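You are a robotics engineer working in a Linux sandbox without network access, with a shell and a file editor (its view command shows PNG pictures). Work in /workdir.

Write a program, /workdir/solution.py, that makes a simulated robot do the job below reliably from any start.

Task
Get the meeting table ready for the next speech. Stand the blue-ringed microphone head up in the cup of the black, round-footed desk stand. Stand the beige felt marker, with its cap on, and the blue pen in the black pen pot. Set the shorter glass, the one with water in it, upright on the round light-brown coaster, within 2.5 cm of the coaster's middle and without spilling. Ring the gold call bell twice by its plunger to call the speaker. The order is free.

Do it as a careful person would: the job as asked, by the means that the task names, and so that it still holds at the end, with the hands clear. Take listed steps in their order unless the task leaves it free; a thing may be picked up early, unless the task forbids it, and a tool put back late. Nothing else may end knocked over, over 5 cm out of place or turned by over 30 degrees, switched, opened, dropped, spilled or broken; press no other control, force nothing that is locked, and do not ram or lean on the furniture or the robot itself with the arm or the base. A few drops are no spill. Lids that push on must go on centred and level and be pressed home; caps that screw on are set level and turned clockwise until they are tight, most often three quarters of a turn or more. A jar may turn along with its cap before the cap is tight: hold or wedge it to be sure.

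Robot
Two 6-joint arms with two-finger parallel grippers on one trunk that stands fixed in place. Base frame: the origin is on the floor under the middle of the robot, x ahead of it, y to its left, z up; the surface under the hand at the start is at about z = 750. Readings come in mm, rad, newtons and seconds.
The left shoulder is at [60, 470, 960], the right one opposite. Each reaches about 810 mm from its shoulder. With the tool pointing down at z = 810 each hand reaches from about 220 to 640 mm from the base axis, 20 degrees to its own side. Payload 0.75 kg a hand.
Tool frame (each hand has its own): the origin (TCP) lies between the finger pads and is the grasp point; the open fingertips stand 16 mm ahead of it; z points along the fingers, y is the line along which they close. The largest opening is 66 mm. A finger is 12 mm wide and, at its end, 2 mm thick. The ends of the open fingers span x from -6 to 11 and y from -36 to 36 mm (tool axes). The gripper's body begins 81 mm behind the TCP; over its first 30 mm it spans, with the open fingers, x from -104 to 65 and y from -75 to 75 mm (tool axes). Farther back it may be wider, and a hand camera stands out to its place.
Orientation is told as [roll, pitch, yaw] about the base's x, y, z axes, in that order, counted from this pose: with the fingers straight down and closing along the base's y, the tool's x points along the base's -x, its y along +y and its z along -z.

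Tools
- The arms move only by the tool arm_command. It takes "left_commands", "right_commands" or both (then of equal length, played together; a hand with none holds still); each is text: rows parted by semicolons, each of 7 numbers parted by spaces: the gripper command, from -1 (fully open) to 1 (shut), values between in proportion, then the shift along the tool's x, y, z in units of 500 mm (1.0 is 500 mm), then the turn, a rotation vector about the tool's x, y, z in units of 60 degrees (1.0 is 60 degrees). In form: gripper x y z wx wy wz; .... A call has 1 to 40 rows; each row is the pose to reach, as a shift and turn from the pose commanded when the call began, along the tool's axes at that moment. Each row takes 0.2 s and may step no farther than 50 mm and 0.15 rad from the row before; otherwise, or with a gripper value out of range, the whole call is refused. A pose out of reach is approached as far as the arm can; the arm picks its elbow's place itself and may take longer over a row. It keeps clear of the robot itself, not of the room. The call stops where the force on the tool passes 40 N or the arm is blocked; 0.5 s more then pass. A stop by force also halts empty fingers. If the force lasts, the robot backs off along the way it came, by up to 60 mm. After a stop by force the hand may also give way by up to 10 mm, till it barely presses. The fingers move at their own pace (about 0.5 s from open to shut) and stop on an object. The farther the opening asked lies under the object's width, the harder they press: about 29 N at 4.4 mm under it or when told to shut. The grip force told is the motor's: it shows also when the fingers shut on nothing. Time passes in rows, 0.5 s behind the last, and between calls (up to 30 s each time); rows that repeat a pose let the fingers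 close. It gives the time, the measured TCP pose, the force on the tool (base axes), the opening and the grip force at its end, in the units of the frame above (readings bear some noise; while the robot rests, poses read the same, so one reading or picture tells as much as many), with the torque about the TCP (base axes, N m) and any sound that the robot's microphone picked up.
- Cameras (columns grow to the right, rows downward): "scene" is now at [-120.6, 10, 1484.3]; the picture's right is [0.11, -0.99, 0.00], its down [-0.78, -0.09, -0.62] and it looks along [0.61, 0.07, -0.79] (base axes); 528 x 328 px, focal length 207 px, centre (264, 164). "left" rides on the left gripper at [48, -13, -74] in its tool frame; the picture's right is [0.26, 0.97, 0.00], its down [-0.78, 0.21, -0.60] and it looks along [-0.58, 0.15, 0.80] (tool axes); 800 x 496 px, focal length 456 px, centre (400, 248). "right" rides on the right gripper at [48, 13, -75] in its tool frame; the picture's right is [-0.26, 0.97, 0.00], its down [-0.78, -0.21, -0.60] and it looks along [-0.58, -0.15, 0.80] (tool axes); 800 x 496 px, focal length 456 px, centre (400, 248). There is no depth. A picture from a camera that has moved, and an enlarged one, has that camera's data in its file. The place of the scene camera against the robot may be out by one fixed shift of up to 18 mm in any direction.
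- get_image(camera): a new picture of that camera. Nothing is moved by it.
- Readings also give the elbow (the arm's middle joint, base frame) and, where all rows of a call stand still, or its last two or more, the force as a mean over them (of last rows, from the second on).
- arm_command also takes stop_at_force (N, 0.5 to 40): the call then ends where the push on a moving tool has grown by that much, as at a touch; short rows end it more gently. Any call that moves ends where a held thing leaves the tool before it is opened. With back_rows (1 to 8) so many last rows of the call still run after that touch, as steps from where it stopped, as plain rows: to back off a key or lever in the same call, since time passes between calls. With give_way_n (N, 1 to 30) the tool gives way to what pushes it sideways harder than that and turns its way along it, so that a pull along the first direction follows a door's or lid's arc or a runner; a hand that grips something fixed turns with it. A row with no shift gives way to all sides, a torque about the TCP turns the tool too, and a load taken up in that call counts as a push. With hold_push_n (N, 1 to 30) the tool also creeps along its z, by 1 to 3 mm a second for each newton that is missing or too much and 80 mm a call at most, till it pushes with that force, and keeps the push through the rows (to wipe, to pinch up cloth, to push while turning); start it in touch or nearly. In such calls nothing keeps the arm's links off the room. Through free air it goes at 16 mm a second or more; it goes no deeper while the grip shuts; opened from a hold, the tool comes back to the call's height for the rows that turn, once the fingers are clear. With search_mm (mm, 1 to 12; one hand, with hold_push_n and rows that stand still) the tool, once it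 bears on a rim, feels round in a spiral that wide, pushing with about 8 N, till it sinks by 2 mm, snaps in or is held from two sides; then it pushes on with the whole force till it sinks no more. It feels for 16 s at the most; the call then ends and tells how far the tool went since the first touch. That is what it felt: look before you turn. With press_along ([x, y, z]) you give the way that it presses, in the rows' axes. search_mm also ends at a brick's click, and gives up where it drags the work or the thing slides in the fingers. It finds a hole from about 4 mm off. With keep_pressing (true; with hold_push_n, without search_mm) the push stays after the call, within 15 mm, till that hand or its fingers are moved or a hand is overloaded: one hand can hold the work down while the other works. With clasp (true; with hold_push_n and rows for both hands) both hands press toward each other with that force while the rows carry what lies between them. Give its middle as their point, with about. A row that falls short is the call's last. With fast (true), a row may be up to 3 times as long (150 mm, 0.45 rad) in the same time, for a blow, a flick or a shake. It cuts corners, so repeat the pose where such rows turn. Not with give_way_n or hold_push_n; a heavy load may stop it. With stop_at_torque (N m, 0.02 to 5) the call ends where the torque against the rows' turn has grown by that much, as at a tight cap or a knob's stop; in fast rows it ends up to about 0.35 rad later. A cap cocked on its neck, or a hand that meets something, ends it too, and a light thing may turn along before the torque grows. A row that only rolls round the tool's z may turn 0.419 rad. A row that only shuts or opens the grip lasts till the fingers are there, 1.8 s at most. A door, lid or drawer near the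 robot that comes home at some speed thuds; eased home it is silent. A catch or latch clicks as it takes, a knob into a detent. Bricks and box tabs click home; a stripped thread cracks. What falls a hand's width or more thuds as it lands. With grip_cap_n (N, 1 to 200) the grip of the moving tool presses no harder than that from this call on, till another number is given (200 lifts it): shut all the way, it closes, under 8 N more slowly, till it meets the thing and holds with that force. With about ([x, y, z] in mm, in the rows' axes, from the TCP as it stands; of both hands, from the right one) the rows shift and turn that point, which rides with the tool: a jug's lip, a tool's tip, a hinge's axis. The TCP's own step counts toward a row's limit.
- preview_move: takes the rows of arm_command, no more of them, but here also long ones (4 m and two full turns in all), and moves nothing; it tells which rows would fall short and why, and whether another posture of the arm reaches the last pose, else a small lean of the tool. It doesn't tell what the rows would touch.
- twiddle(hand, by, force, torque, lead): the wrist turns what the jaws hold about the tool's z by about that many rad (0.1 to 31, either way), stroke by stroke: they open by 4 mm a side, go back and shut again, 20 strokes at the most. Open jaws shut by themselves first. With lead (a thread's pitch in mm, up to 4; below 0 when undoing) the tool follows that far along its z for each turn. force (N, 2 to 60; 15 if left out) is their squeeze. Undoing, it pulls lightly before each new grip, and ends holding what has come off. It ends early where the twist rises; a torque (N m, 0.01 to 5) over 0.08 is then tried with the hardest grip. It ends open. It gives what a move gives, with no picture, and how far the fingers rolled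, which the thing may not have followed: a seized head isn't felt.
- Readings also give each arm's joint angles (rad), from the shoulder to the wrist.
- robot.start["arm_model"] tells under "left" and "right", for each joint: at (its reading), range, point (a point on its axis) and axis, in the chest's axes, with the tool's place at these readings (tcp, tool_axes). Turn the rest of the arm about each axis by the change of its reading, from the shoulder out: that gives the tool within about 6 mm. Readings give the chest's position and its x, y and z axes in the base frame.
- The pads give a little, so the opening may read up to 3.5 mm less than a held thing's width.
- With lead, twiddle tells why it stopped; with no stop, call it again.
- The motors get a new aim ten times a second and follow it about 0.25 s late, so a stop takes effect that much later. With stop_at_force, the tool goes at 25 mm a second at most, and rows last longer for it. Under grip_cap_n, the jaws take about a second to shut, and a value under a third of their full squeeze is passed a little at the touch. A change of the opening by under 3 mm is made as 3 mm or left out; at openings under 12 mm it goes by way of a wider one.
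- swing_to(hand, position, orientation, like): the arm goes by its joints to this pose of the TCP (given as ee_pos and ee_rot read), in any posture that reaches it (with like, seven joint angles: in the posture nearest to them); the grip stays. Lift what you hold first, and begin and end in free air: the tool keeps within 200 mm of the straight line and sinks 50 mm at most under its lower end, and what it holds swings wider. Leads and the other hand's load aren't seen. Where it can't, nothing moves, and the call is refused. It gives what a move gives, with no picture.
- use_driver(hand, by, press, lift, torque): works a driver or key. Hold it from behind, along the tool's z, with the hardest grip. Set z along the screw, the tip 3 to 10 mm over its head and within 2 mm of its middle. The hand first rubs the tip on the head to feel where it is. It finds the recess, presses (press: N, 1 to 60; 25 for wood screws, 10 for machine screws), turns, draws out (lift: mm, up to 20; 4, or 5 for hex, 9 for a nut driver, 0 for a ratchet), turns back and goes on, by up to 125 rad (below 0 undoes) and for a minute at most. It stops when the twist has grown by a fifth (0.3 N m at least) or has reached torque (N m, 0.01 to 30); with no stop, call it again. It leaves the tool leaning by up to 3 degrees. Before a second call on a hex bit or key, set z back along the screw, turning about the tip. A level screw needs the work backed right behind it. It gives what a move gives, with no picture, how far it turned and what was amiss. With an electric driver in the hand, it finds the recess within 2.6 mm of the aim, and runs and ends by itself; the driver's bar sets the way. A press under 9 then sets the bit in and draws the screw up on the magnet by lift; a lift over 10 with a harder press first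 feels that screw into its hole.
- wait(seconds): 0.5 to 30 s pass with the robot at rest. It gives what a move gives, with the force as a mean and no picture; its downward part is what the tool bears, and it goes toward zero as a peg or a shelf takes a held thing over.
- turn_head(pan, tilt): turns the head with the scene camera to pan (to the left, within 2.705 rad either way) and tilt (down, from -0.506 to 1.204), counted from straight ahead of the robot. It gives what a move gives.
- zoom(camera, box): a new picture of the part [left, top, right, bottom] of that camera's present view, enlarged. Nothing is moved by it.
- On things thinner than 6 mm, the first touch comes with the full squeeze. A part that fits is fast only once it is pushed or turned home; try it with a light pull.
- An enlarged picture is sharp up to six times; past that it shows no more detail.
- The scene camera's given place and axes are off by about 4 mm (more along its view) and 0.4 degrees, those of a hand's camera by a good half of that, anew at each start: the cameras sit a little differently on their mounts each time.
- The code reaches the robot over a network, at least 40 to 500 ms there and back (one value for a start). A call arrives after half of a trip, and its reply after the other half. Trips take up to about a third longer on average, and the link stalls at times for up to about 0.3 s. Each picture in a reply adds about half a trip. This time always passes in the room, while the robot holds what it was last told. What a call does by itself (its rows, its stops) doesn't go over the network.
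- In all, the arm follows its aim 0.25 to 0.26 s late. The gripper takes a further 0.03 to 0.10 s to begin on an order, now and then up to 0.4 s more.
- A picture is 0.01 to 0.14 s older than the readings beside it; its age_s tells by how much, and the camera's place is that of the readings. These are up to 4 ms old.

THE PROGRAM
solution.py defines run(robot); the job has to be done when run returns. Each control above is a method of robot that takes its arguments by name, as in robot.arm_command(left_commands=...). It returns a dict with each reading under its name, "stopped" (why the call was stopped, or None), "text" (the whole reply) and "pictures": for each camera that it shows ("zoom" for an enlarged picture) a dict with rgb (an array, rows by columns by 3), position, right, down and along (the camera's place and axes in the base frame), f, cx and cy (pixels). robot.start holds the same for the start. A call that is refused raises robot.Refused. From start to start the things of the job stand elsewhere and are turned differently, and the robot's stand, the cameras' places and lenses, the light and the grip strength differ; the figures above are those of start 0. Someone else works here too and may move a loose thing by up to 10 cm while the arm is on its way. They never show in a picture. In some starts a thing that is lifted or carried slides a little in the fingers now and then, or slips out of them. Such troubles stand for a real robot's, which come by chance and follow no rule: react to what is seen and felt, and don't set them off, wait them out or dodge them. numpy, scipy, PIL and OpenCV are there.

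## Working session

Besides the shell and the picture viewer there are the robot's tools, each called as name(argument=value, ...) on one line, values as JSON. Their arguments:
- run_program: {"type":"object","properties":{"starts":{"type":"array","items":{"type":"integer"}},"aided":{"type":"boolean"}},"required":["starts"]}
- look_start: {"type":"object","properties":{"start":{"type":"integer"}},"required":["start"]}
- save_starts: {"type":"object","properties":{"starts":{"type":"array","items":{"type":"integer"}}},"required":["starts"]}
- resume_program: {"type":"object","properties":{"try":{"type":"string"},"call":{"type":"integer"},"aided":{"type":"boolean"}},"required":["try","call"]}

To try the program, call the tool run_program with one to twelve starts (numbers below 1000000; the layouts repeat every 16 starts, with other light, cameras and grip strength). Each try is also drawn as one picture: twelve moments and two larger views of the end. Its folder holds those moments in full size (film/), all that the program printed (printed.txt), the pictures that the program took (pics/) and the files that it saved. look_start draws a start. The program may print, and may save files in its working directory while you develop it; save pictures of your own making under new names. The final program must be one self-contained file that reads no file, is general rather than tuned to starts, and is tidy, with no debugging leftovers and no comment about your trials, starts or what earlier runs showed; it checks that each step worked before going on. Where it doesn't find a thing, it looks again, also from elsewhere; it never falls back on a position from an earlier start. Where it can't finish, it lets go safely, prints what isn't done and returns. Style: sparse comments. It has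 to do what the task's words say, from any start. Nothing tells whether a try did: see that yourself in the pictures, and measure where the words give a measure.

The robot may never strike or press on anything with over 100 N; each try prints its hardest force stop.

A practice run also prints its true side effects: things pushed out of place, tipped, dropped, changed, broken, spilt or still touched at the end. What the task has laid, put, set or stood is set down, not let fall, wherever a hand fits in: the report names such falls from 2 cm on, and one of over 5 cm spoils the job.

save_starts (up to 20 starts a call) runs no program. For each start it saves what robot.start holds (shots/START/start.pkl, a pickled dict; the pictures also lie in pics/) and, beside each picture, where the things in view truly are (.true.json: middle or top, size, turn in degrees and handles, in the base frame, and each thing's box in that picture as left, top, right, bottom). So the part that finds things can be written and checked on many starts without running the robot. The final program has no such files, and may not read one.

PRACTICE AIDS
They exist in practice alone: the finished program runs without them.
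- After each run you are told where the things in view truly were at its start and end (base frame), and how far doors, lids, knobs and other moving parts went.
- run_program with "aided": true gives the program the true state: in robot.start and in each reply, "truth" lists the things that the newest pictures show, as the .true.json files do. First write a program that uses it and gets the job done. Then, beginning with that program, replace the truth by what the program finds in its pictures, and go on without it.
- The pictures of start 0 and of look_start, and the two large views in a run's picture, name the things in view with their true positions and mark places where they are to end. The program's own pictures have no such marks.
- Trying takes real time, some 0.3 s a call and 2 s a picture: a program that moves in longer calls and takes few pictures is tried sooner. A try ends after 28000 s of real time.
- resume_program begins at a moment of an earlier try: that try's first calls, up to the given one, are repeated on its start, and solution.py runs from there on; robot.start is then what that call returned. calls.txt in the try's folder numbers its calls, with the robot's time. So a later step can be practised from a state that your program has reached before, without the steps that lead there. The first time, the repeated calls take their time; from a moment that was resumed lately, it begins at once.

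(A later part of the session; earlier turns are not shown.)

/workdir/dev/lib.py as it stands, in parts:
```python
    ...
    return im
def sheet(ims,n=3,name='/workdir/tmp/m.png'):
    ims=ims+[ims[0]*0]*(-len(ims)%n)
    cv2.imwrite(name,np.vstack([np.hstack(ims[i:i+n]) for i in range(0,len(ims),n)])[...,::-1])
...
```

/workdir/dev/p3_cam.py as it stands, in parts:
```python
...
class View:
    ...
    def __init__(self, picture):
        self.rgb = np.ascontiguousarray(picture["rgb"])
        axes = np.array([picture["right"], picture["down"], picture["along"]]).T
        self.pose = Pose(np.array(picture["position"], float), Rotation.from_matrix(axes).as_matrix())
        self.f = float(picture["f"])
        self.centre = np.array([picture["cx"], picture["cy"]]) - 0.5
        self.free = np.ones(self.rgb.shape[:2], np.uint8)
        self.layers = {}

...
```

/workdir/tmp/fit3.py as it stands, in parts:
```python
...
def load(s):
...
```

run_program(starts=[70,71,72,73,74,75,76,77,78,79,80,81])

```text
start 70: the program ran to its end; ended at 568 s after 313 calls; force stops 0; side effects: none; picture: runs/029_start70/film.png
truly, at the start (base frame, mm): blue-ringed microphone middle [399.0, -296.0, 770.0], turned 91.0 degrees; cup of the desk stand top [600.0, -280.0, 770.0], turned 0.0 degrees; felt marker middle [561.0, 143.0, 758.0], turned -79.0 degrees; pen pot top [580.0, 20.0, 754.0], turned 0.0 degrees; pen middle [595.0, -70.0, 755.0], turned -180.0 degrees; water glass middle [355.0, -100.0, 810.0], turned -2.0 degrees; coaster middle [439.0, 20.0, 753.0], turned -105.0 degrees; bell plunger middle [700.0, -150.0, 809.0], slid to -0.0 (shut 0.0, open 6.0); mobile phone middle [405.0, 158.0, 755.0], turned 3.0 degrees; phone stopwatch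 key middle [466.0, 161.0, 761.0], slid to -0.0 (shut 0.0, open 1.0); marker cap middle [504.0, 133.0, 760.0], turned -79.0 degrees; pen pot middle [580.0, 20.0, 799.0], turned 0.0 degrees; blue microphone switch middle [397.0, -307.0, 789.0], slid to -0.0 (shut 0.0, open 10.0); blue microphone's battery cap middle [290.0, -310.0, 764.0], turned 91.0 degrees; microphone desk stand middle [600.0, -280.0, 797.0], turned 0.0 degrees
truly, at the end (base frame, mm): blue-ringed microphone middle [600.0, -280.0, 898.0], turned 107.0 degrees; cup of the desk stand top [600.0, -280.0, 770.0], turned 0.0 degrees; felt marker middle [583.0, 37.0, 816.0], turned 87.0 degrees; water glass middle [441.0, 19.0, 816.0], turned -2.0 degrees; coaster middle [439.0, 20.0, 753.0], turned -105.0 degrees; bell plunger middle [700.0, -150.0, 809.0], slid to -0.0 (shut 0.0, open 6.0); mobile phone middle [405.0, 158.0, 755.0], turned 3.0 degrees
truly, parts that move: bell plunger slides from 0 (shut) to 6 (open) mm: -0 at the start, -0 to 6 on the way, -0 at the end; phone stopwatch key slides from 0 (shut) to 1 (open) mm: -0 at the start, -0 to -0 on the way, -0 at the end; blue microphone switch slides from 0 (shut) to 10 (open) mm: -0 at the start, -0 to -0 on the way, -0 at the end
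The table is ready.

start 71: the program ran to its end; ended at 599 s after 338 calls; force stops 0; side effects: none; picture: runs/029_start71/film.png
truly, at the start (base frame, mm): blue-ringed microphone middle [349.0, -296.0, 770.0], turned 91.0 degrees; cup of the desk stand top [550.0, -280.0, 770.0], turned 0.0 degrees; felt marker middle [511.0, 143.0, 758.0], turned -79.0 degrees; pen pot top [530.0, 20.0, 754.0], turned 0.0 degrees; pen middle [501.0, -143.0, 755.0], turned -10.0 degrees; water glass middle [340.0, -173.0, 810.0], turned 51.0 degrees; coaster middle [386.0, -18.0, 753.0], turned 170.0 degrees; bell plunger middle [650.0, -150.0, 809.0], slid to -0.0 (shut 0.0, open 6.0); blue microphone switch middle [347.0, -307.0, 789.0], slid to -0.0 (shut 0.0, open 10.0); blue microphone's battery cap middle [240.0, -310.0, 764.0], turned 91.0 degrees; microphone desk stand middle [550.0, -280.0, 797.0], turned 0.0 degrees; mobile phone middle [355.0, 158.0, 755.0], turned 3.0 degrees; phone stopwatch key middle [416.0, 161.0, 761.0], slid to -0.0 (shut 0.0, open 1.0); marker cap middle [454.0, 133.0, 760.0], turned -79.0 degrees; pen pot middle [530.0, 20.0, 799.0], turned 0.0 degrees; call bell middle [650.0, -150.0, 773.0], turned 0.0 degrees
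truly, at the end (base frame, mm): blue-ringed microphone middle [552.0, -280.0, 898.0], turned 127.0 degrees; cup of the desk stand top [550.0, -280.0, 770.0], turned 0.0 degrees; felt marker middle [523.0, 36.0, 816.0], turned 102.0 degrees; water glass middle [384.0, -18.0, 816.0], turned 53.0 degrees; coaster middle [386.0, -18.0, 753.0], turned 170.0 degrees; bell plunger middle [650.0, -150.0, 809.0], slid to -0.0 (shut 0.0, open 6.0); mobile phone middle [355.0, 158.0, 755.0], turned 3.0 degrees; microphone desk stand middle [550.0, -280.0, 798.0], turned 0.0 degrees
truly, parts that move: bell plunger slides from 0 (shut) to 6 (open) mm: -0 at the start, -0 to 5.9 on the way, -0 at the end; blue microphone switch slides from 0 (shut) to 10 (open) mm: -0 at the start, -0 to -0 on the way, -0 at the end; phone stopwatch key slides from 0 (shut) to 1 (open) mm: -0 at the start, -0 to -0 on the way, -0 at the end; speech length dial turns from 0 (shut) to 180 (open) degrees: 0 at the start, 0 to 0 on the way, 0 at the end
The table is ready.

start 72: the program ran to its end; ended at 550 s after 342 calls; force stops 0; side effects: none; picture: runs/029_start72/film.png
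truly, at the start (base frame, mm): blue-ringed microphone middle [349.0, -246.0, 770.0], turned 91.0 degrees; cup of the desk stand top [550.0, -230.0, 770.0], turned 0.0 degrees; felt marker middle [511.0, 193.0, 758.0], turned -79.0 degrees; pen pot top [530.0, 70.0, 754.0], turned 0.0 degrees; pen middle [520.0, -122.0, 755.0], turned -171.0 degrees; water glass middle [334.0, -125.0, 810.0], turned -92.0 degrees; coaster middle [361.0, 54.0, 753.0], turned -58.0 degrees; blue microphone's battery cap middle [240.0, -260.0, 764.0], turned 91.0 degrees; mobile phone middle [355.0, 208.0, 755.0], turned 3.0 degrees; phone stopwatch key middle [416.0, 211.0, 761.0], slid to -0.0 (shut 0.0, open 1.0); microphone desk stand middle [550.0, -230.0, 797.0], turned 0.0 degrees; marker cap middle [454.0, 183.0, 760.0], turned -79.0 degrees; pen pot middle [530.0, 70.0, 799.0], turned 0.0 degrees; call bell middle [650.0, -100.0, 773.0], turned 0.0 degrees
truly, at the end (base frame, mm): blue-ringed microphone middle [552.0, -229.0, 898.0], turned 127.0 degrees; cup of the desk stand top [550.0, -230.0, 770.0], turned 0.0 degrees; felt marker middle [521.0, 85.0, 816.0], turned 106.0 degrees; pen pot top [530.0, 70.0, 754.0], turned 0.0 degrees; pen middle [558.0, 70.0, 823.0], turned -3.0 degrees; water glass middle [361.0, 57.0, 816.0], turned -91.0 degrees; coaster middle [361.0, 54.0, 753.0], turned -58.0 degrees; bell plunger middle [650.0, -100.0, 809.0], slid to -0.0 (shut 0.0, open 6.0); mobile phone middle [355.0, 208.0, 755.0], turned 3.0 degrees; agenda middle [420.0, -750.0, 750.0], its own corners [[322.0, -833.0, 751.0], [531.0, -815.0, 750.0], [518.0, -667.0, 750.0], [309.0, -685.0, 750.0]], 100% lying open; marker cap middle [521.0, 86.0, 874.0], turned 106.0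 degrees
truly, parts that move: phone stopwatch key slides from 0 (shut) to 1 (open) mm: -0 at the start, -0 to -0 on the way, -0 at the end; bell plunger slides from 0 (shut) to 6 (open) mm: -0 at the start, -0 to 6 on the way, -0 at the end; blue microphone switch slides from 0 (shut) to 10 (open) mm: -0 at the start, -0 to -0 on the way, -0 at the end
The table is ready.

start 73: the program ran to its end; ended at 668 s after 343 calls; force stops 0; side effects: none; picture: runs/029_start73/film.png
truly, at the start (base frame, mm): blue-ringed microphone middle [349.0, -246.0, 770.0], turned 91.0 degrees; cup of the desk stand top [550.0, -230.0, 770.0], turned 0.0 degrees; felt marker middle [511.0, 193.0, 758.0], turned -79.0 degrees; pen pot top [530.0, 70.0, 754.0], turned 0.0 degrees; pen middle [459.0, -88.0, 755.0], turned -17.0 degrees; water glass middle [313.0, -85.0, 810.0], turned -47.0 degrees; coaster middle [330.0, 52.0, 753.0], turned 144.0 degrees; bell plunger middle [650.0, -100.0, 809.0], slid to -0.0 (shut 0.0, open 6.0); blue microphone switch middle [347.0, -257.0, 789.0], slid to -0.0 (shut 0.0, open 10.0); blue microphone's battery cap middle [240.0, -260.0, 764.0], turned 91.0 degrees; mobile phone middle [355.0, 208.0, 755.0], turned 3.0 degrees; phone stopwatch key middle [416.0, 211.0, 761.0], slid to -0.0 (shut 0.0, open 1.0); microphone desk stand middle [550.0, -230.0, 797.0], turned 0.0 degrees; pen pot middle [530.0, 70.0, 799.0], turned 0.0 degrees; marker cap middle [454.0, 183.0, 760.0], turned -79.0 degrees; call bell middle [650.0, -100.0, 773.0], turned 0.0 degrees
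truly, at the end (base frame, mm): blue-ringed microphone middle [551.0, -230.0, 898.0], turned 126.0 degrees; cup of the desk stand top [550.0, -230.0, 770.0], turned 0.0 degrees; felt marker middle [519.0, 88.0, 816.0], turned 106.0 degrees; pen pot top [530.0, 70.0, 754.0], turned 0.0 degrees; pen middle [542.0, 48.0, 823.0], turned 114.0 degrees; water glass middle [331.0, 50.0, 816.0], turned -47.0 degrees; coaster middle [331.0, 51.0, 753.0], turned 144.0 degrees; mobile phone middle [355.0, 208.0, 755.0], turned 3.0 degrees; marker cap middle [511.0, 99.0, 873.0], turned 106.0 degrees; agenda middle [420.0, -750.0, 750.0], its own corners [[322.0, -833.0, 751.0], [531.0, -815.0, 750.0], [518.0, -667.0, 750.0], [309.0, -685.0, 750.0]], 100% lying open; microphone desk stand middle [550.0, -230.0, 798.0], turned 0.0 degrees
truly, parts that move: bell plunger slides from 0 (shut) to 6 (open) mm: -0 at the start, -0 to 6 on the way, -0 at the end; blue microphone switch slides from 0 (shut) to 10 (open) mm: -0 at the start, -0 to -0 on the way, -0 at the end; phone stopwatch key slides from 0 (shut) to 1 (open) mm: -0 at the start, -0 to -0 on the way, -0 at the end; speech length dial turns from 0 (shut) to 180 (open) degrees: 0 at the start, 0 to 0 on the way, 0 at the end
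The table is ready.

start 74: the program ran to its end; ended at 518 s after 333 calls; force stops 0; side effects: none; picture: runs/029_start74/film.png
truly, at the start (base frame, mm): blue-ringed microphone middle [349.0, -246.0, 770.0], turned 91.0 degrees; cup of the desk stand top [550.0, -230.0, 770.0], turned 0.0 degrees; felt marker middle [511.0, 193.0, 758.0], turned -79.0 degrees; pen pot top [530.0, 70.0, 754.0], turned 0.0 degrees; pen middle [501.0, -66.0, 755.0], turned -116.0 degrees; water glass middle [342.0, -108.0, 810.0], turned 125.0 degrees; coaster middle [329.0, 50.0, 753.0], turned -144.0 degrees; bell plunger middle [650.0, -100.0, 809.0], slid to -0.0 (shut 0.0, open 6.0); blue microphone switch middle [347.0, -257.0, 789.0], slid to -0.0 (shut 0.0, open 10.0); blue microphone's battery cap middle [240.0, -260.0, 764.0], turned 91.0 degrees; mobile phone middle [355.0, 208.0, 755.0], turned 3.0 degrees; phone stopwatch key middle [416.0, 211.0, 761.0], slid to -0.0 (shut 0.0, open 1.0); marker cap middle [454.0, 183.0, 760.0], turned -79.0 degrees; pen pot middle [530.0, 70.0, 799.0], turned 0.0 degrees; microphone desk stand middle [550.0, -230.0, 797.0], turned 0.0 degrees; call bell middle [650.0, -100.0, 773.0], turned 0.0 degrees
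truly, at the end (base frame, mm): blue-ringed microphone middle [552.0, -230.0, 898.0], turned 117.0 degrees; cup of the desk stand top [550.0, -230.0, 770.0], turned 0.0 degrees; felt marker middle [522.0, 87.0, 816.0], turned 107.0 degrees; pen pot top [530.0, 70.0, 754.0], turned 0.0 degrees; pen middle [531.0, 44.0, 823.0], turned -92.0 degrees; water glass middle [331.0, 53.0, 816.0], turned 125.0 degrees; coaster middle [329.0, 50.0, 753.0], turned -144.0 degrees; mobile phone middle [355.0, 208.0, 755.0], turned 3.0 degrees; agenda middle [420.0, -750.0, 750.0], its own corners [[322.0, -833.0, 751.0], [531.0, -815.0, 750.0], [518.0, -667.0, 750.0], [309.0, -685.0, 750.0]], 100% lying open; marker cap middle [522.0, 88.0, 874.0], turned 107.0 degrees
truly, parts that move: bell plunger slides from 0 (shut) to 6 (open) mm: -0 at the start, -0 to 6 on the way, -0 at the end; blue microphone switch slides from 0 (shut) to 10 (open) mm: -0 at the start, -0 to -0 on the way, -0 at the end; phone stopwatch key slides from 0 (shut) to 1 (open) mm: -0 at the start, -0 to -0 on the way, -0 at the end
The table is ready.

start 75: the program ran to its end; ended at 516 s after 336 calls; force stops 0; side effects: none; picture: runs/029_start75/film.png
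truly, at the start (base frame, mm): blue-ringed microphone middle [349.0, -296.0, 770.0], turned 91.0 degrees; cup of the desk stand top [550.0, -280.0, 770.0], turned 0.0 degrees; felt marker middle [511.0, 143.0, 758.0], turned -79.0 degrees; pen pot top [530.0, 20.0, 754.0], turned 0.0 degrees; pen middle [564.0, -134.0, 755.0], turned -102.0 degrees; water glass middle [311.0, -84.0, 810.0], turned -16.0 degrees; coaster middle [344.0, 35.0, 753.0], turned 158.0 degrees; bell plunger middle [650.0, -150.0, 809.0], slid to -0.0 (shut 0.0, open 6.0); blue microphone switch middle [347.0, -307.0, 789.0], slid to -0.0 (shut 0.0, open 10.0); mobile phone middle [355.0, 158.0, 755.0], turned 3.0 degrees; phone stopwatch key middle [416.0, 161.0, 761.0], slid to -0.0 (shut 0.0, open 1.0); marker cap middle [454.0, 133.0, 760.0], turned -79.0 degrees; pen pot middle [530.0, 20.0, 799.0], turned 0.0 degrees; blue microphone's battery cap middle [240.0, -310.0, 764.0], turned 91.0 degrees; microphone desk stand middle [550.0, -280.0, 797.0], turned 0.0 degrees; call bell middle [650.0, -150.0, 773.0], turned 0.0 degrees
truly, at the end (base frame, mm): blue-ringed microphone middle [552.0, -280.0, 898.0], turned 117.0 degrees; cup of the desk stand top [550.0, -280.0, 770.0], turned 0.0 degrees; felt marker middle [531.0, 37.0, 816.0], turned 74.0 degrees; pen middle [554.0, 7.0, 823.0], turned -32.0 degrees; water glass middle [346.0, 35.0, 816.0], turned -16.0 degrees; coaster middle [344.0, 35.0, 753.0], turned 158.0 degrees; bell plunger middle [650.0, -150.0, 809.0], slid to -0.0 (shut 0.0, open 6.0); mobile phone middle [355.0, 158.0, 755.0], turned 3.0 degrees; microphone desk stand middle [550.0, -280.0, 797.0], turned 0.0 degrees
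truly, parts that move: bell plunger slides from 0 (shut) to 6 (open) mm: -0 at the start, -0 to 6 on the way, -0 at the end; blue microphone switch slides from 0 (shut) to 10 (open) mm: -0 at the start, -0 to -0 on the way, -0 at the end; phone stopwatch key slides from 0 (shut) to 1 (open) mm: -0 at the start, -0 to -0 on the way, -0 at the end; speech length dial turns from 0 (shut) to 180 (open) degrees: 0 at the start, 0 to 0 on the way, 0 at the end
The table is ready.

start 76: the program ran to its end; ended at 622 s after 375 calls; force stops 0; side effects: none; picture: runs/029_start76/film.png
truly, at the start (base frame, mm): blue-ringed microphone middle [349.0, -246.0, 770.0], turned 91.0 degrees; cup of the desk stand top [550.0, -230.0, 770.0], turned 0.0 degrees; felt marker middle [511.0, 193.0, 758.0], turned -79.0 degrees; pen pot top [530.0, 70.0, 754.0], turned 0.0 degrees; pen middle [531.0, -98.0, 755.0], turned -138.0 degrees; water glass middle [340.0, -66.0, 810.0], turned 162.0 degrees; coaster middle [415.0, 61.0, 753.0], turned 92.0 degrees; bell plunger middle [650.0, -100.0, 809.0], slid to -0.0 (shut 0.0, open 6.0); phone stopwatch key middle [416.0, 211.0, 761.0], slid to -0.0 (shut 0.0, open 1.0); marker cap middle [454.0, 183.0, 760.0], turned -79.0 degrees; mobile phone middle [355.0, 208.0, 755.0], turned 3.0 degrees; pen pot middle [530.0, 70.0, 799.0], turned 0.0 degrees; blue microphone switch middle [347.0, -257.0, 789.0], slid to -0.0 (shut 0.0, open 10.0); blue microphone's battery cap middle [240.0, -260.0, 764.0], turned 91.0 degrees; microphone desk stand middle [550.0, -230.0, 797.0], turned 0.0 degrees; wooden gavel middle [646.0, 130.0, 786.0], turned 0.0 degrees
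truly, at the end (base frame, mm): blue-ringed microphone middle [552.0, -229.0, 898.0], turned 117.0 degrees; cup of the desk stand top [550.0, -230.0, 770.0], turned 0.0 degrees; pen middle [553.0, 55.0, 824.0], turned -52.0 degrees; water glass middle [421.0, 68.0, 816.0], turned 143.0 degrees; coaster middle [420.0, 69.0, 753.0], turned 91.0 degrees; mobile phone middle [355.0, 208.0, 755.0], turned 3.0 degrees; marker cap middle [512.0, 100.0, 873.0], turned 109.0 degrees; agenda middle [420.0, -750.0, 750.0], its own corners [[322.0, -833.0, 751.0], [531.0, -815.0, 750.0], [518.0, -667.0, 750.0], [309.0, -685.0, 750.0]], 100% lying open
truly, parts that move: bell plunger slides from 0 (shut) to 6 (open) mm: -0 at the start, -0 to 6 on the way, -0 at the end; phone stopwatch key slides from 0 (shut) to 1 (open) mm: -0 at the start, -0 to -0 on the way, -0 at the end; blue microphone switch slides from 0 (shut) to 10 (open) mm: -0 at the start, -0 to -0 on the way, -0 at the end
The table is ready.

start 77: the program ran to its end; ended at 550 s after 332 calls; force stops 0; side effects: none; picture: runs/029_start77/film.png
truly, at the start (base frame, mm): blue-ringed microphone middle [349.0, -246.0, 770.0], turned 91.0 degrees; cup of the desk stand top [550.0, -230.0, 770.0], turned 0.0 degrees; felt marker middle [511.0, 193.0, 758.0], turned -79.0 degrees; pen pot top [530.0, 70.0, 754.0], turned 0.0 degrees; pen middle [508.0, -10.0, 755.0], turned -3.0 degrees; water glass middle [422.0, -150.0, 810.0], turned -1.0 degrees; coaster middle [361.0, 16.0, 753.0], turned -172.0 degrees; mobile phone middle [355.0, 208.0, 755.0], turned 3.0 degrees; pen pot middle [530.0, 70.0, 799.0], turned 0.0 degrees; marker cap middle [454.0, 183.0, 760.0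], turned -79.0 degrees; phone stopwatch key middle [416.0, 211.0, 761.0], slid to -0.0 (shut 0.0, open 1.0); microphone desk stand middle [550.0, -230.0, 797.0], turned 0.0 degrees; blue microphone's battery cap middle [240.0, -260.0, 764.0], turned 91.0 degrees; call bell middle [650.0, -100.0, 773.0], turned 0.0 degrees; wooden gavel middle [646.0, 130.0, 786.0], turned 0.0 degrees; sound block middle [720.0, 128.0, 764.0], turned 0.0 degrees
truly, at the end (base frame, mm): blue-ringed microphone middle [551.0, -230.0, 898.0], turned 77.0 degrees; cup of the desk stand top [550.0, -230.0, 770.0], turned 0.0 degrees; felt marker middle [519.0, 88.0, 816.0], turned 109.0 degrees; pen middle [545.0, 47.0, 824.0], turned 118.0 degrees; water glass middle [363.0, 17.0, 816.0], turned 0.0 degrees; coaster middle [361.0, 16.0, 753.0], turned -172.0 degrees; mobile phone middle [355.0, 208.0, 755.0], turned 3.0 degrees; marker cap middle [512.0, 100.0, 873.0], turned 109.0 degrees; agenda middle [420.0, -750.0, 750.0], its own corners [[322.0, -833.0, 751.0], [531.0, -815.0, 750.0], [518.0, -667.0, 750.0], [309.0, -685.0, 750.0]], 100% lying open
truly, parts that move: phone stopwatch key slides from 0 (shut) to 1 (open) mm: -0 at the start, -0 to -0 on the way, -0 at the end; bell plunger slides from 0 (shut) to 6 (open) mm: -0 at the start, -0 to 6 on the way, -0 at the end; blue microphone switch slides from 0 (shut) to 10 (open) mm: -0 at the start, -0 to -0 on the way, -0 at the end; speech length dial turns from 0 (shut) to 180 (open) degrees: 0 at the start, 0 to 0 on the way, 0 at the end
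The table is ready.

start 78: the program ran to its end; ended at 529 s after 337 calls; force stops 0; side effects: none; picture: runs/029_start78/film.png
truly, at the start (base frame, mm): blue-ringed microphone middle [349.0, -296.0, 770.0], turned 91.0 degrees; cup of the desk stand top [550.0, -280.0, 770.0], turned 0.0 degrees; felt marker middle [511.0, 143.0, 758.0], turned -79.0 degrees; pen pot top [530.0, 20.0, 754.0], turned 0.0 degrees; pen middle [463.0, -176.0, 755.0], turned 5.0 degrees; water glass middle [485.0, -85.0, 810.0], turned -92.0 degrees; coaster middle [361.0, 24.0, 753.0], turned 132.0 degrees; bell plunger middle [650.0, -150.0, 809.0], slid to -0.0 (shut 0.0, open 6.0); blue microphone switch middle [347.0, -307.0, 789.0], slid to -0.0 (shut 0.0, open 10.0); blue microphone's battery cap middle [240.0, -310.0, 764.0], turned 91.0 degrees; mobile phone middle [355.0, 158.0, 755.0], turned 3.0 degrees; phone stopwatch key middle [416.0, 161.0, 761.0], slid to -0.0 (shut 0.0, open 1.0); marker cap middle [454.0, 133.0, 760.0], turned -79.0 degrees; pen pot middle [530.0, 20.0, 799.0], turned 0.0 degrees; microphone desk stand middle [550.0, -280.0, 797.0], turned 0.0 degrees; call bell middle [650.0, -150.0, 773.0], turned 0.0 degrees
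truly, at the end (base frame, mm): blue-ringed microphone middle [551.0, -280.0, 898.0], turned 117.0 degrees; cup of the desk stand top [550.0, -280.0, 770.0], turned 0.0 degrees; felt marker middle [530.0, 40.0, 816.0], turned 76.0 degrees; pen middle [553.0, 8.0, 824.0], turned 146.0 degrees; water glass middle [362.0, 26.0, 816.0], turned -91.0 degrees; coaster middle [361.0, 24.0, 753.0], turned 132.0 degrees; bell plunger middle [649.0, -151.0, 809.0], slid to -0.0 (shut 0.0, open 6.0); mobile phone middle [355.0, 158.0, 755.0], turned 3.0 degrees; microphone desk stand middle [550.0, -280.0, 797.0], turned 0.0 degrees
truly, parts that move: bell plunger slides from 0 (shut) to 6 (open) mm: -0 at the start, -0 to 6 on the way, -0 at the end; blue microphone switch slides from 0 (shut) to 10 (open) mm: -0 at the start, -0 to -0 on the way, -0 at the end; phone stopwatch key slides from 0 (shut) to 1 (open) mm: -0 at the start, -0 to -0 on the way, -0 at the end; speech length dial turns from 0 (shut) to 180 (open) degrees: 0 at the start, 0 to 0 on the way, 0 at the end
The table is ready.

start 79: the program ran to its end; ended at 532 s after 333 calls; force stops 0; side effects: none; picture: runs/029_start79/film.png
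truly, at the start (base frame, mm): blue-ringed microphone middle [349.0, -246.0, 770.0], turned 91.0 degrees; cup of the desk stand top [550.0, -230.0, 770.0], turned 0.0 degrees; felt marker middle [511.0, 193.0, 758.0], turned -79.0 degrees; pen pot top [530.0, 70.0, 754.0], turned 0.0 degrees; pen middle [487.0, -87.0, 755.0], turned 114.0 degrees; water glass middle [369.0, -72.0, 810.0], turned 42.0 degrees; coaster middle [375.0, 90.0, 753.0], turned 90.0 degrees; bell plunger middle [650.0, -100.0, 809.0], slid to -0.0 (shut 0.0, open 6.0); mobile phone middle [355.0, 208.0, 755.0], turned 3.0 degrees; blue microphone switch middle [347.0, -257.0, 789.0], slid to -0.0 (shut 0.0, open 10.0); phone stopwatch key middle [416.0, 211.0, 761.0], slid to -0.0 (shut 0.0, open 1.0); marker cap middle [454.0, 183.0, 760.0], turned -79.0 degrees; pen pot middle [530.0, 70.0, 799.0], turned 0.0 degrees; blue microphone's battery cap middle [240.0, -260.0, 764.0], turned 91.0 degrees; microphone desk stand middle [550.0, -230.0, 797.0], turned 0.0 degrees; call bell middle [650.0, -100.0, 773.0], turned 0.0 degrees
truly, at the end (base frame, mm): blue-ringed microphone middle [551.0, -230.0, 898.0], turned 116.0 degrees; cup of the desk stand top [550.0, -230.0, 770.0], turned 0.0 degrees; felt marker middle [530.0, 47.0, 817.0], turned 99.0 degrees; pen pot top [530.0, 70.0, 754.0], turned 0.0 degrees; pen middle [552.0, 84.0, 824.0], turned -156.0 degrees; water glass middle [377.0, 90.0, 816.0], turned 46.0 degrees; coaster middle [375.0, 90.0, 753.0], turned 90.0 degrees; mobile phone middle [355.0, 208.0, 755.0], turned 3.0 degrees; agenda middle [420.0, -750.0, 750.0], its own corners [[322.0, -833.0, 751.0], [531.0, -815.0, 750.0], [518.0, -667.0, 750.0], [309.0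, -685.0, 750.0]], 100% lying open
truly, parts that move: bell plunger slides from 0 (shut) to 6 (open) mm: -0 at the start, -0 to -0 on the way, -0 at the end; blue microphone switch slides from 0 (shut) to 10 (open) mm: -0 at the start, -0 to -0 on the way, -0 at the end; phone stopwatch key slides from 0 (shut) to 1 (open) mm: -0 at the start, -0 to -0 on the way, -0 at the end; speech length dial turns from 0 (shut) to 180 (open) degrees: 0 at the start, 0 to 0 on the way, 0 at the end
The table is ready.

start 80: the program ran to its end; ended at 579 s after 340 calls; force stops 0; side effects: none; picture: runs/029_start80/film.png
truly, at the start (base frame, mm): blue-ringed microphone middle [349.0, -246.0, 770.0], turned 91.0 degrees; cup of the desk stand top [550.0, -230.0, 770.0], turned 0.0 degrees; felt marker middle [511.0, 193.0, 758.0], turned -79.0 degrees; pen pot top [530.0, 70.0, 754.0], turned 0.0 degrees; pen middle [490.0, -121.0, 755.0], turned 177.0 degrees; water glass middle [348.0, -73.0, 810.0], turned 121.0 degrees; coaster middle [392.0, 102.0, 753.0], turned 3.0 degrees; bell plunger middle [650.0, -100.0, 809.0], slid to -0.0 (shut 0.0, open 6.0); mobile phone middle [355.0, 208.0, 755.0], turned 3.0 degrees; phone stopwatch key middle [416.0, 211.0, 761.0], slid to -0.0 (shut 0.0, open 1.0); marker cap middle [454.0, 183.0, 760.0], turned -79.0 degrees; pen pot middle [530.0, 70.0, 799.0], turned 0.0 degrees; blue microphone switch middle [347.0, -257.0, 789.0], slid to -0.0 (shut 0.0, open 10.0); blue microphone's battery cap middle [240.0, -260.0, 764.0], turned 91.0 degrees; wooden gavel middle [646.0, 130.0, 786.0], turned 0.0 degrees; call bell middle [650.0, -100.0, 773.0], turned 0.0 degrees
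truly, at the end (base frame, mm): blue-ringed microphone middle [550.0, -230.0, 898.0], turned 116.0 degrees; cup of the desk stand top [550.0, -230.0, 770.0], turned 0.0 degrees; felt marker middle [520.0, 89.0, 816.0], turned 105.0 degrees; pen pot top [530.0, 70.0, 754.0], turned 0.0 degrees; pen middle [531.0, 41.0, 824.0], turned -97.0 degrees; water glass middle [394.0, 100.0, 816.0], turned 122.0 degrees; coaster middle [393.0, 102.0, 753.0], turned 3.0 degrees; bell plunger middle [651.0, -100.0, 809.0], slid to -0.0 (shut 0.0, open 6.0); mobile phone middle [355.0, 208.0, 755.0], turned 3.0 degrees; marker cap middle [513.0, 101.0, 872.0], turned 105.0 degrees; agenda middle [420.0, -750.0, 750.0], its own corners [[322.0, -833.0, 751.0], [531.0, -815.0, 750.0], [518.0, -667.0, 750.0], [309.0, -685.0, 750.0]], 100% lying open
truly, parts that move: bell plunger slides from 0 (shut) to 6 (open) mm: -0 at the start, -0 to 6 on the way, -0 at the end; phone stopwatch key slides from 0 (shut) to 1 (open) mm: -0 at the start, -0 to -0 on the way, -0 at the end; blue microphone switch slides from 0 (shut) to 10 (open) mm: -0 at the start, -0 to -0 on the way, -0 at the end
The table is ready.

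start 81: the program ran to its end; ended at 538 s after 304 calls; force stops 0; side effects: none; picture: runs/029_start81/film.png
truly, at the start (base frame, mm): blue-ringed microphone middle [349.0, -246.0, 770.0], turned 91.0 degrees; cup of the desk stand top [550.0, -230.0, 770.0], turned 0.0 degrees; felt marker middle [511.0, 193.0, 758.0], turned -79.0 degrees; pen middle [528.0, -53.0, 755.0], turned 122.0 degrees; water glass middle [355.0, -117.0, 810.0], turned -134.0 degrees; coaster middle [338.0, 5.0, 753.0], turned 81.0 degrees; bell plunger middle [650.0, -100.0, 809.0], slid to -0.0 (shut 0.0, open 6.0); blue microphone switch middle [347.0, -257.0, 789.0], slid to -0.0 (shut 0.0, open 10.0); mobile phone middle [355.0, 208.0, 755.0], turned 3.0 degrees; phone stopwatch key middle [416.0, 211.0, 761.0], slid to -0.0 (shut 0.0, open 1.0); marker cap middle [454.0, 183.0, 760.0], turned -79.0 degrees; pen pot middle [530.0, 70.0, 799.0], turned 0.0 degrees; blue microphone's battery cap middle [240.0, -260.0, 764.0], turned 91.0 degrees; microphone desk stand middle [550.0, -230.0, 797.0], turned 0.0 degrees; wooden gavel middle [646.0, 130.0, 786.0], turned 0.0 degrees
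truly, at the end (base frame, mm): blue-ringed microphone middle [549.0, -230.0, 898.0], turned 117.0 degrees; cup of the desk stand top [550.0, -230.0, 770.0], turned 0.0 degrees; felt marker middle [531.0, 46.0, 817.0], turned 100.0 degrees; pen pot top [530.0, 70.0, 754.0], turned 0.0 degrees; pen middle [552.0, 85.0, 824.0], turned -154.0 degrees; water glass middle [338.0, 8.0, 816.0], turned -134.0 degrees; coaster middle [338.0, 5.0, 753.0], turned 81.0 degrees; mobile phone middle [355.0, 208.0, 755.0], turned 3.0 degrees; agenda middle [420.0, -750.0, 750.0], its own corners [[322.0, -833.0, 751.0], [531.0, -815.0, 750.0], [518.0, -667.0, 750.0], [309.0, -685.0, 750.0]], 100% lying open
truly, parts that move: bell plunger slides from 0 (shut) to 6 (open) mm: -0 at the start, -0 to 6 on the way, -0 at the end; blue microphone switch slides from 0 (shut) to 10 (open) mm: -0 at the start, -0 to -0 on the way, -0 at the end; phone stopwatch key slides from 0 (shut) to 1 (open) mm: -0 at the start, -0 to -0 on the way, -0 at the end
The table is ready.
```

```bash
cd /workdir && ls runs/029_start70/pics | tail -14 | tr '\n' ' '; cat > dev/t_last.py <<'E'
import sys,glob,json,cv2,numpy as np
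ims=[]
for run in sys.argv[1:]:
    best=None
    for f in sorted(glob.glob(f'/workdir/runs/{run}/pics/*zoom*.json'))[-6:]:
        if 'true' in f: continue
        d=json.load(open(f)); im=cv2.imread(f[:-5]+'.png')
        R=np.array([d['right'],d['down'],d['along']]); y=20 if int(run.split('start')[1])%16 in (3,6,7,11,14) else 70
        c=R@(np.array([530+50*(int(run.split('start')[1])%16==6),y,830.])-d['position']); uv=d['f']*c[:2]/c[2]+[d['cx'],d['cy']]
        m=min(uv[0],im.shape[1]-uv[0],uv[1],im.shape[0]-uv[1])
        if best is None or m>best[0]: best=(m,im,f)
    im=best[1].copy(); cv2.putText(im,run,(4,16),0,.55,(0,255,255),1,cv2.LINE_AA); ims.append(im)
ims+=[ims[0]*0]*(-len(ims)%3)
cv2.imwrite('/workdir/tmp/m.png',np.vstack([np.hstack(ims[i:i+3]) for i in range(0,len(ims),3)]))
E
head -c 600 $(ls runs/029_start70/pics/*.json | tail -1); python dev/t_last.py 029_start{70..81}
```

```text
345_zoom.json 345_zoom.png 349_zoom.json 349_zoom.png 350_zoom.json 350_zoom.png 351_zoom.json 351_zoom.png 352_zoom.json 352_zoom.png 353_zoom.json 353_zoom.png 354_zoom.json 354_zoom.png {"position": [-117.1, -7.2, 1488.5], "right": [-0.0795, -0.9968, 0.0], "down": [-0.7557, 0.0603, -0.6521], "along": [0.65, -0.0519, -0.7581], "f": 1214.2, "cx": -92.2, "cy": -73.2, "age_s": 0.104}
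```

View /workdir/tmp/m.png

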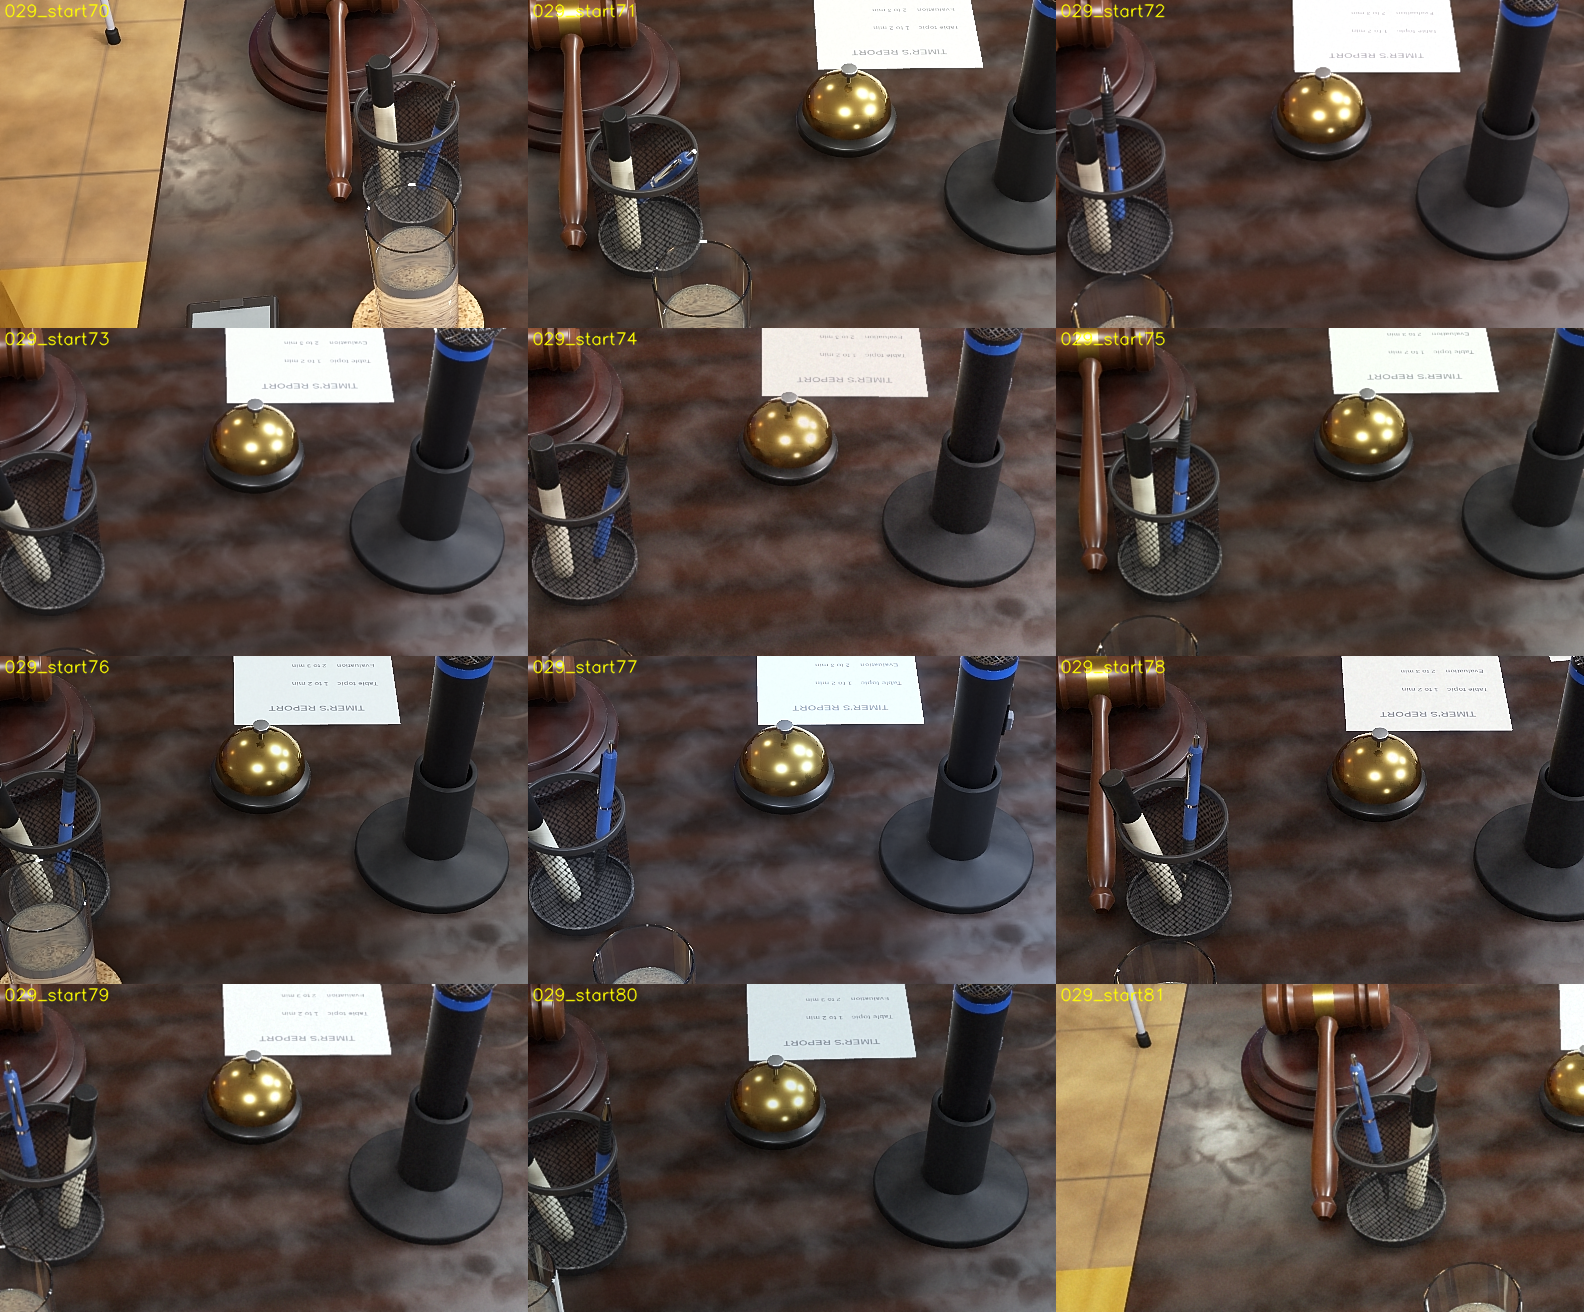

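```bash
cd /workdir && cat runs/029_start76/printed.txt; python - <<'E'
import glob,json,cv2,numpy as np
run='029_start76'; ims=[]
for f in sorted(glob.glob(f'/workdir/runs/{run}/pics/*.json')):
    if 'true' in f: continue
    d=json.load(open(f)); im=cv2.imread(f[:-5]+'.png')
    if 'scene' in f: continue
    R=np.array([d['right'],d['down'],d['along']]); c=R@(np.array([415,61,790.])-d['position'])
    if c[2]<50: continue
    uv=d['f']*c[:2]/c[2]+[d['cx'],d['cy']]
    if min(uv[0],im.shape[1]-uv[0],uv[1],im.shape[0]-uv[1])<40: continue
    h=100*d['f']/c[2]; k=130/h
    o=cv2.warpAffine(im,np.array([[k,0,130-k*uv[0]],[0,k,130-k*uv[1]]]),(260,260))
    cv2.putText(o,f.split('/')[-1][:-5],(4,16),0,.5,(0,255,255),1,cv2.LINE_AA); ims.append((f,o))
print([f.split('/')[-1][:-5] for f,_ in ims])
ims=[o for f,o in ims if int(f.split('/')[-1][:3])>200][:28]
ims+=[ims[0]*0]*(-len(ims)%7)
cv2.imwrite('/workdir/tmp/m.png',np.vstack([np.hstack(ims[i:i+7]) for i in range(0,len(ims),7)]))
E
```

```text
The table is ready.
['000_right', '009_zoom', '012_zoom', '024_left', '027_left', '034_left', '038_left', '051_right', '059_right', '067_zoom', '070_zoom', '106_zoom', '109_zoom', '119_zoom', '123_zoom', '144_left', '158_left', '167_left', '175_zoom', '178_zoom', '187_left', '188_zoom', '191_zoom', '210_right', '222_right', '231_right', '240_zoom', '243_zoom', '251_left', '252_zoom', '253_zoom', '256_left', '257_zoom', '258_zoom', '275_right', '276_zoom', '277_zoom', '286_right', '287_zoom', '288_zoom', '292_zoom', '295_zoom', '305_zoom', '308_zoom', '318_right', '319_zoom', '320_zoom', '333_right', '334_zoom', '335_zoom', '339_zoom', '342_zoom', '409_zoom', '412_zoom']
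```

View /workdir/tmp/m.png

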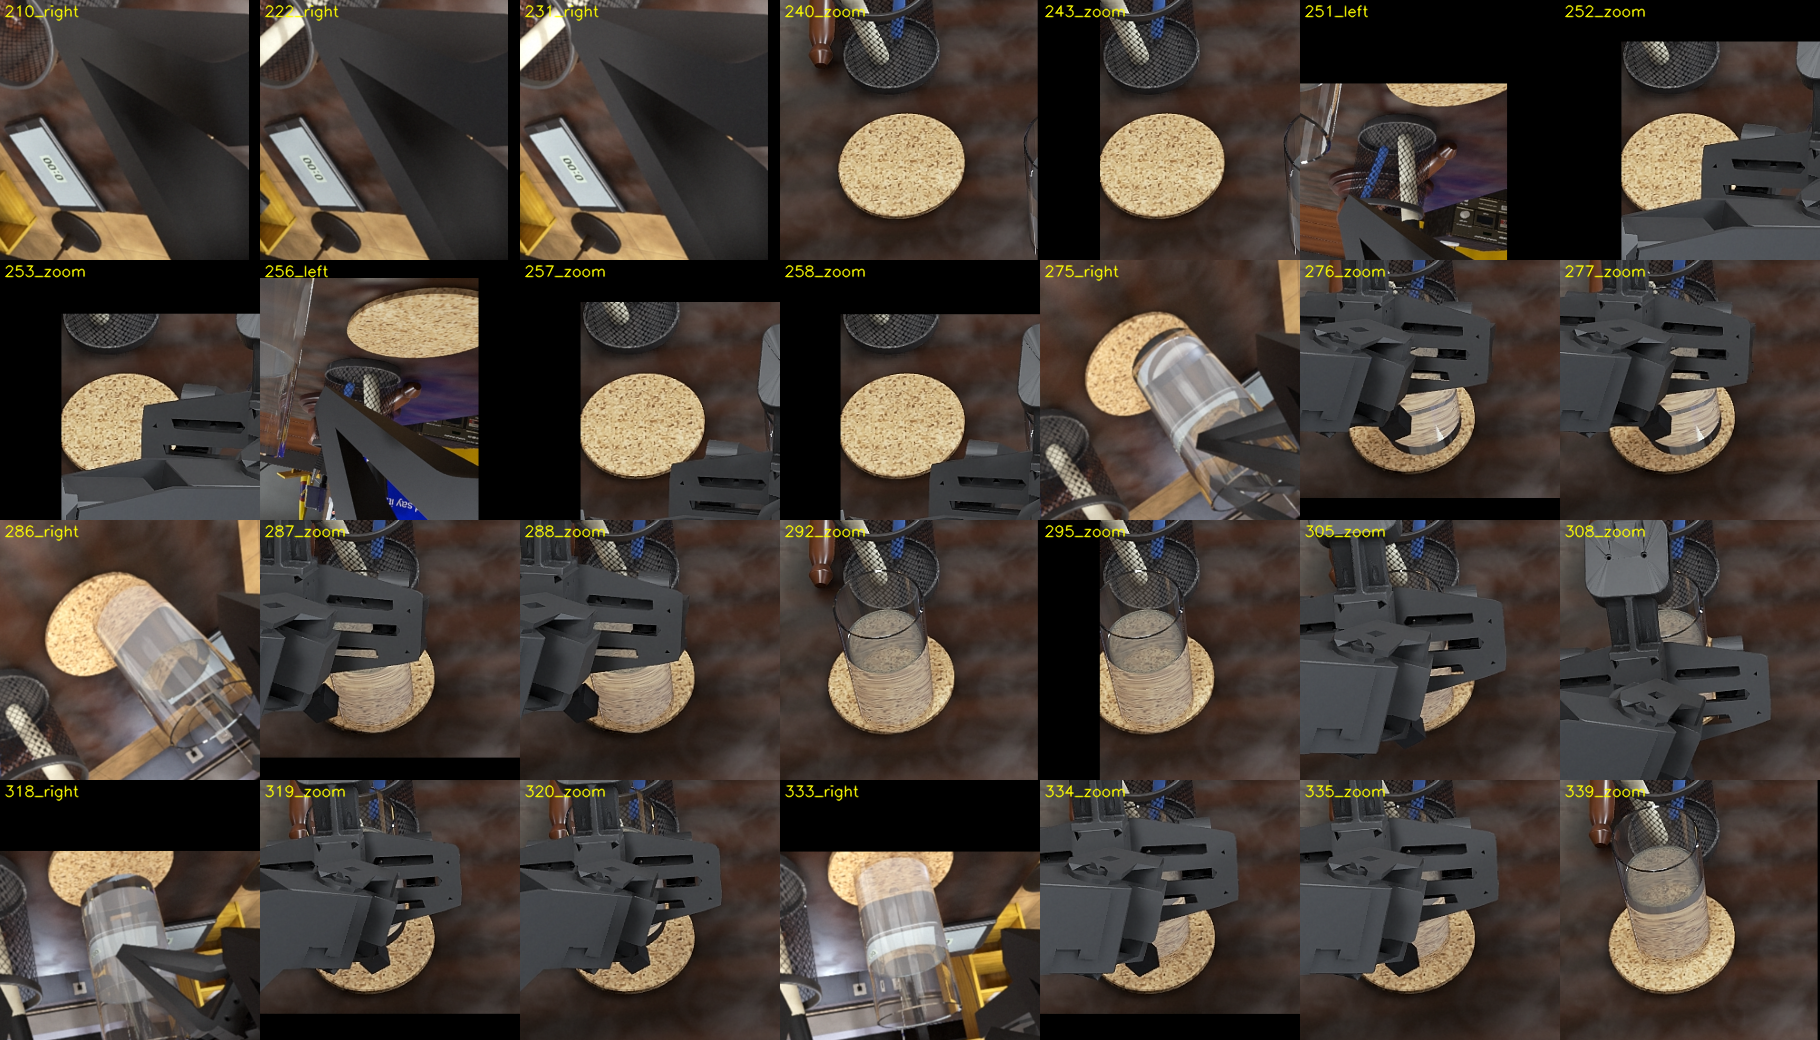

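```bash
cd /workdir && md5sum solution.py && wc -l solution.py && grep -nE "truth|open\(|imwrite|\.save\(|pickle|np\.load" solution.py | head; ls
```

```text
2c420d4fd271dc0efbe8b1eff3f10944  solution.py
1763 solution.py
backup
dev
pics
runs
shots
solution.py
start0
tmp
```

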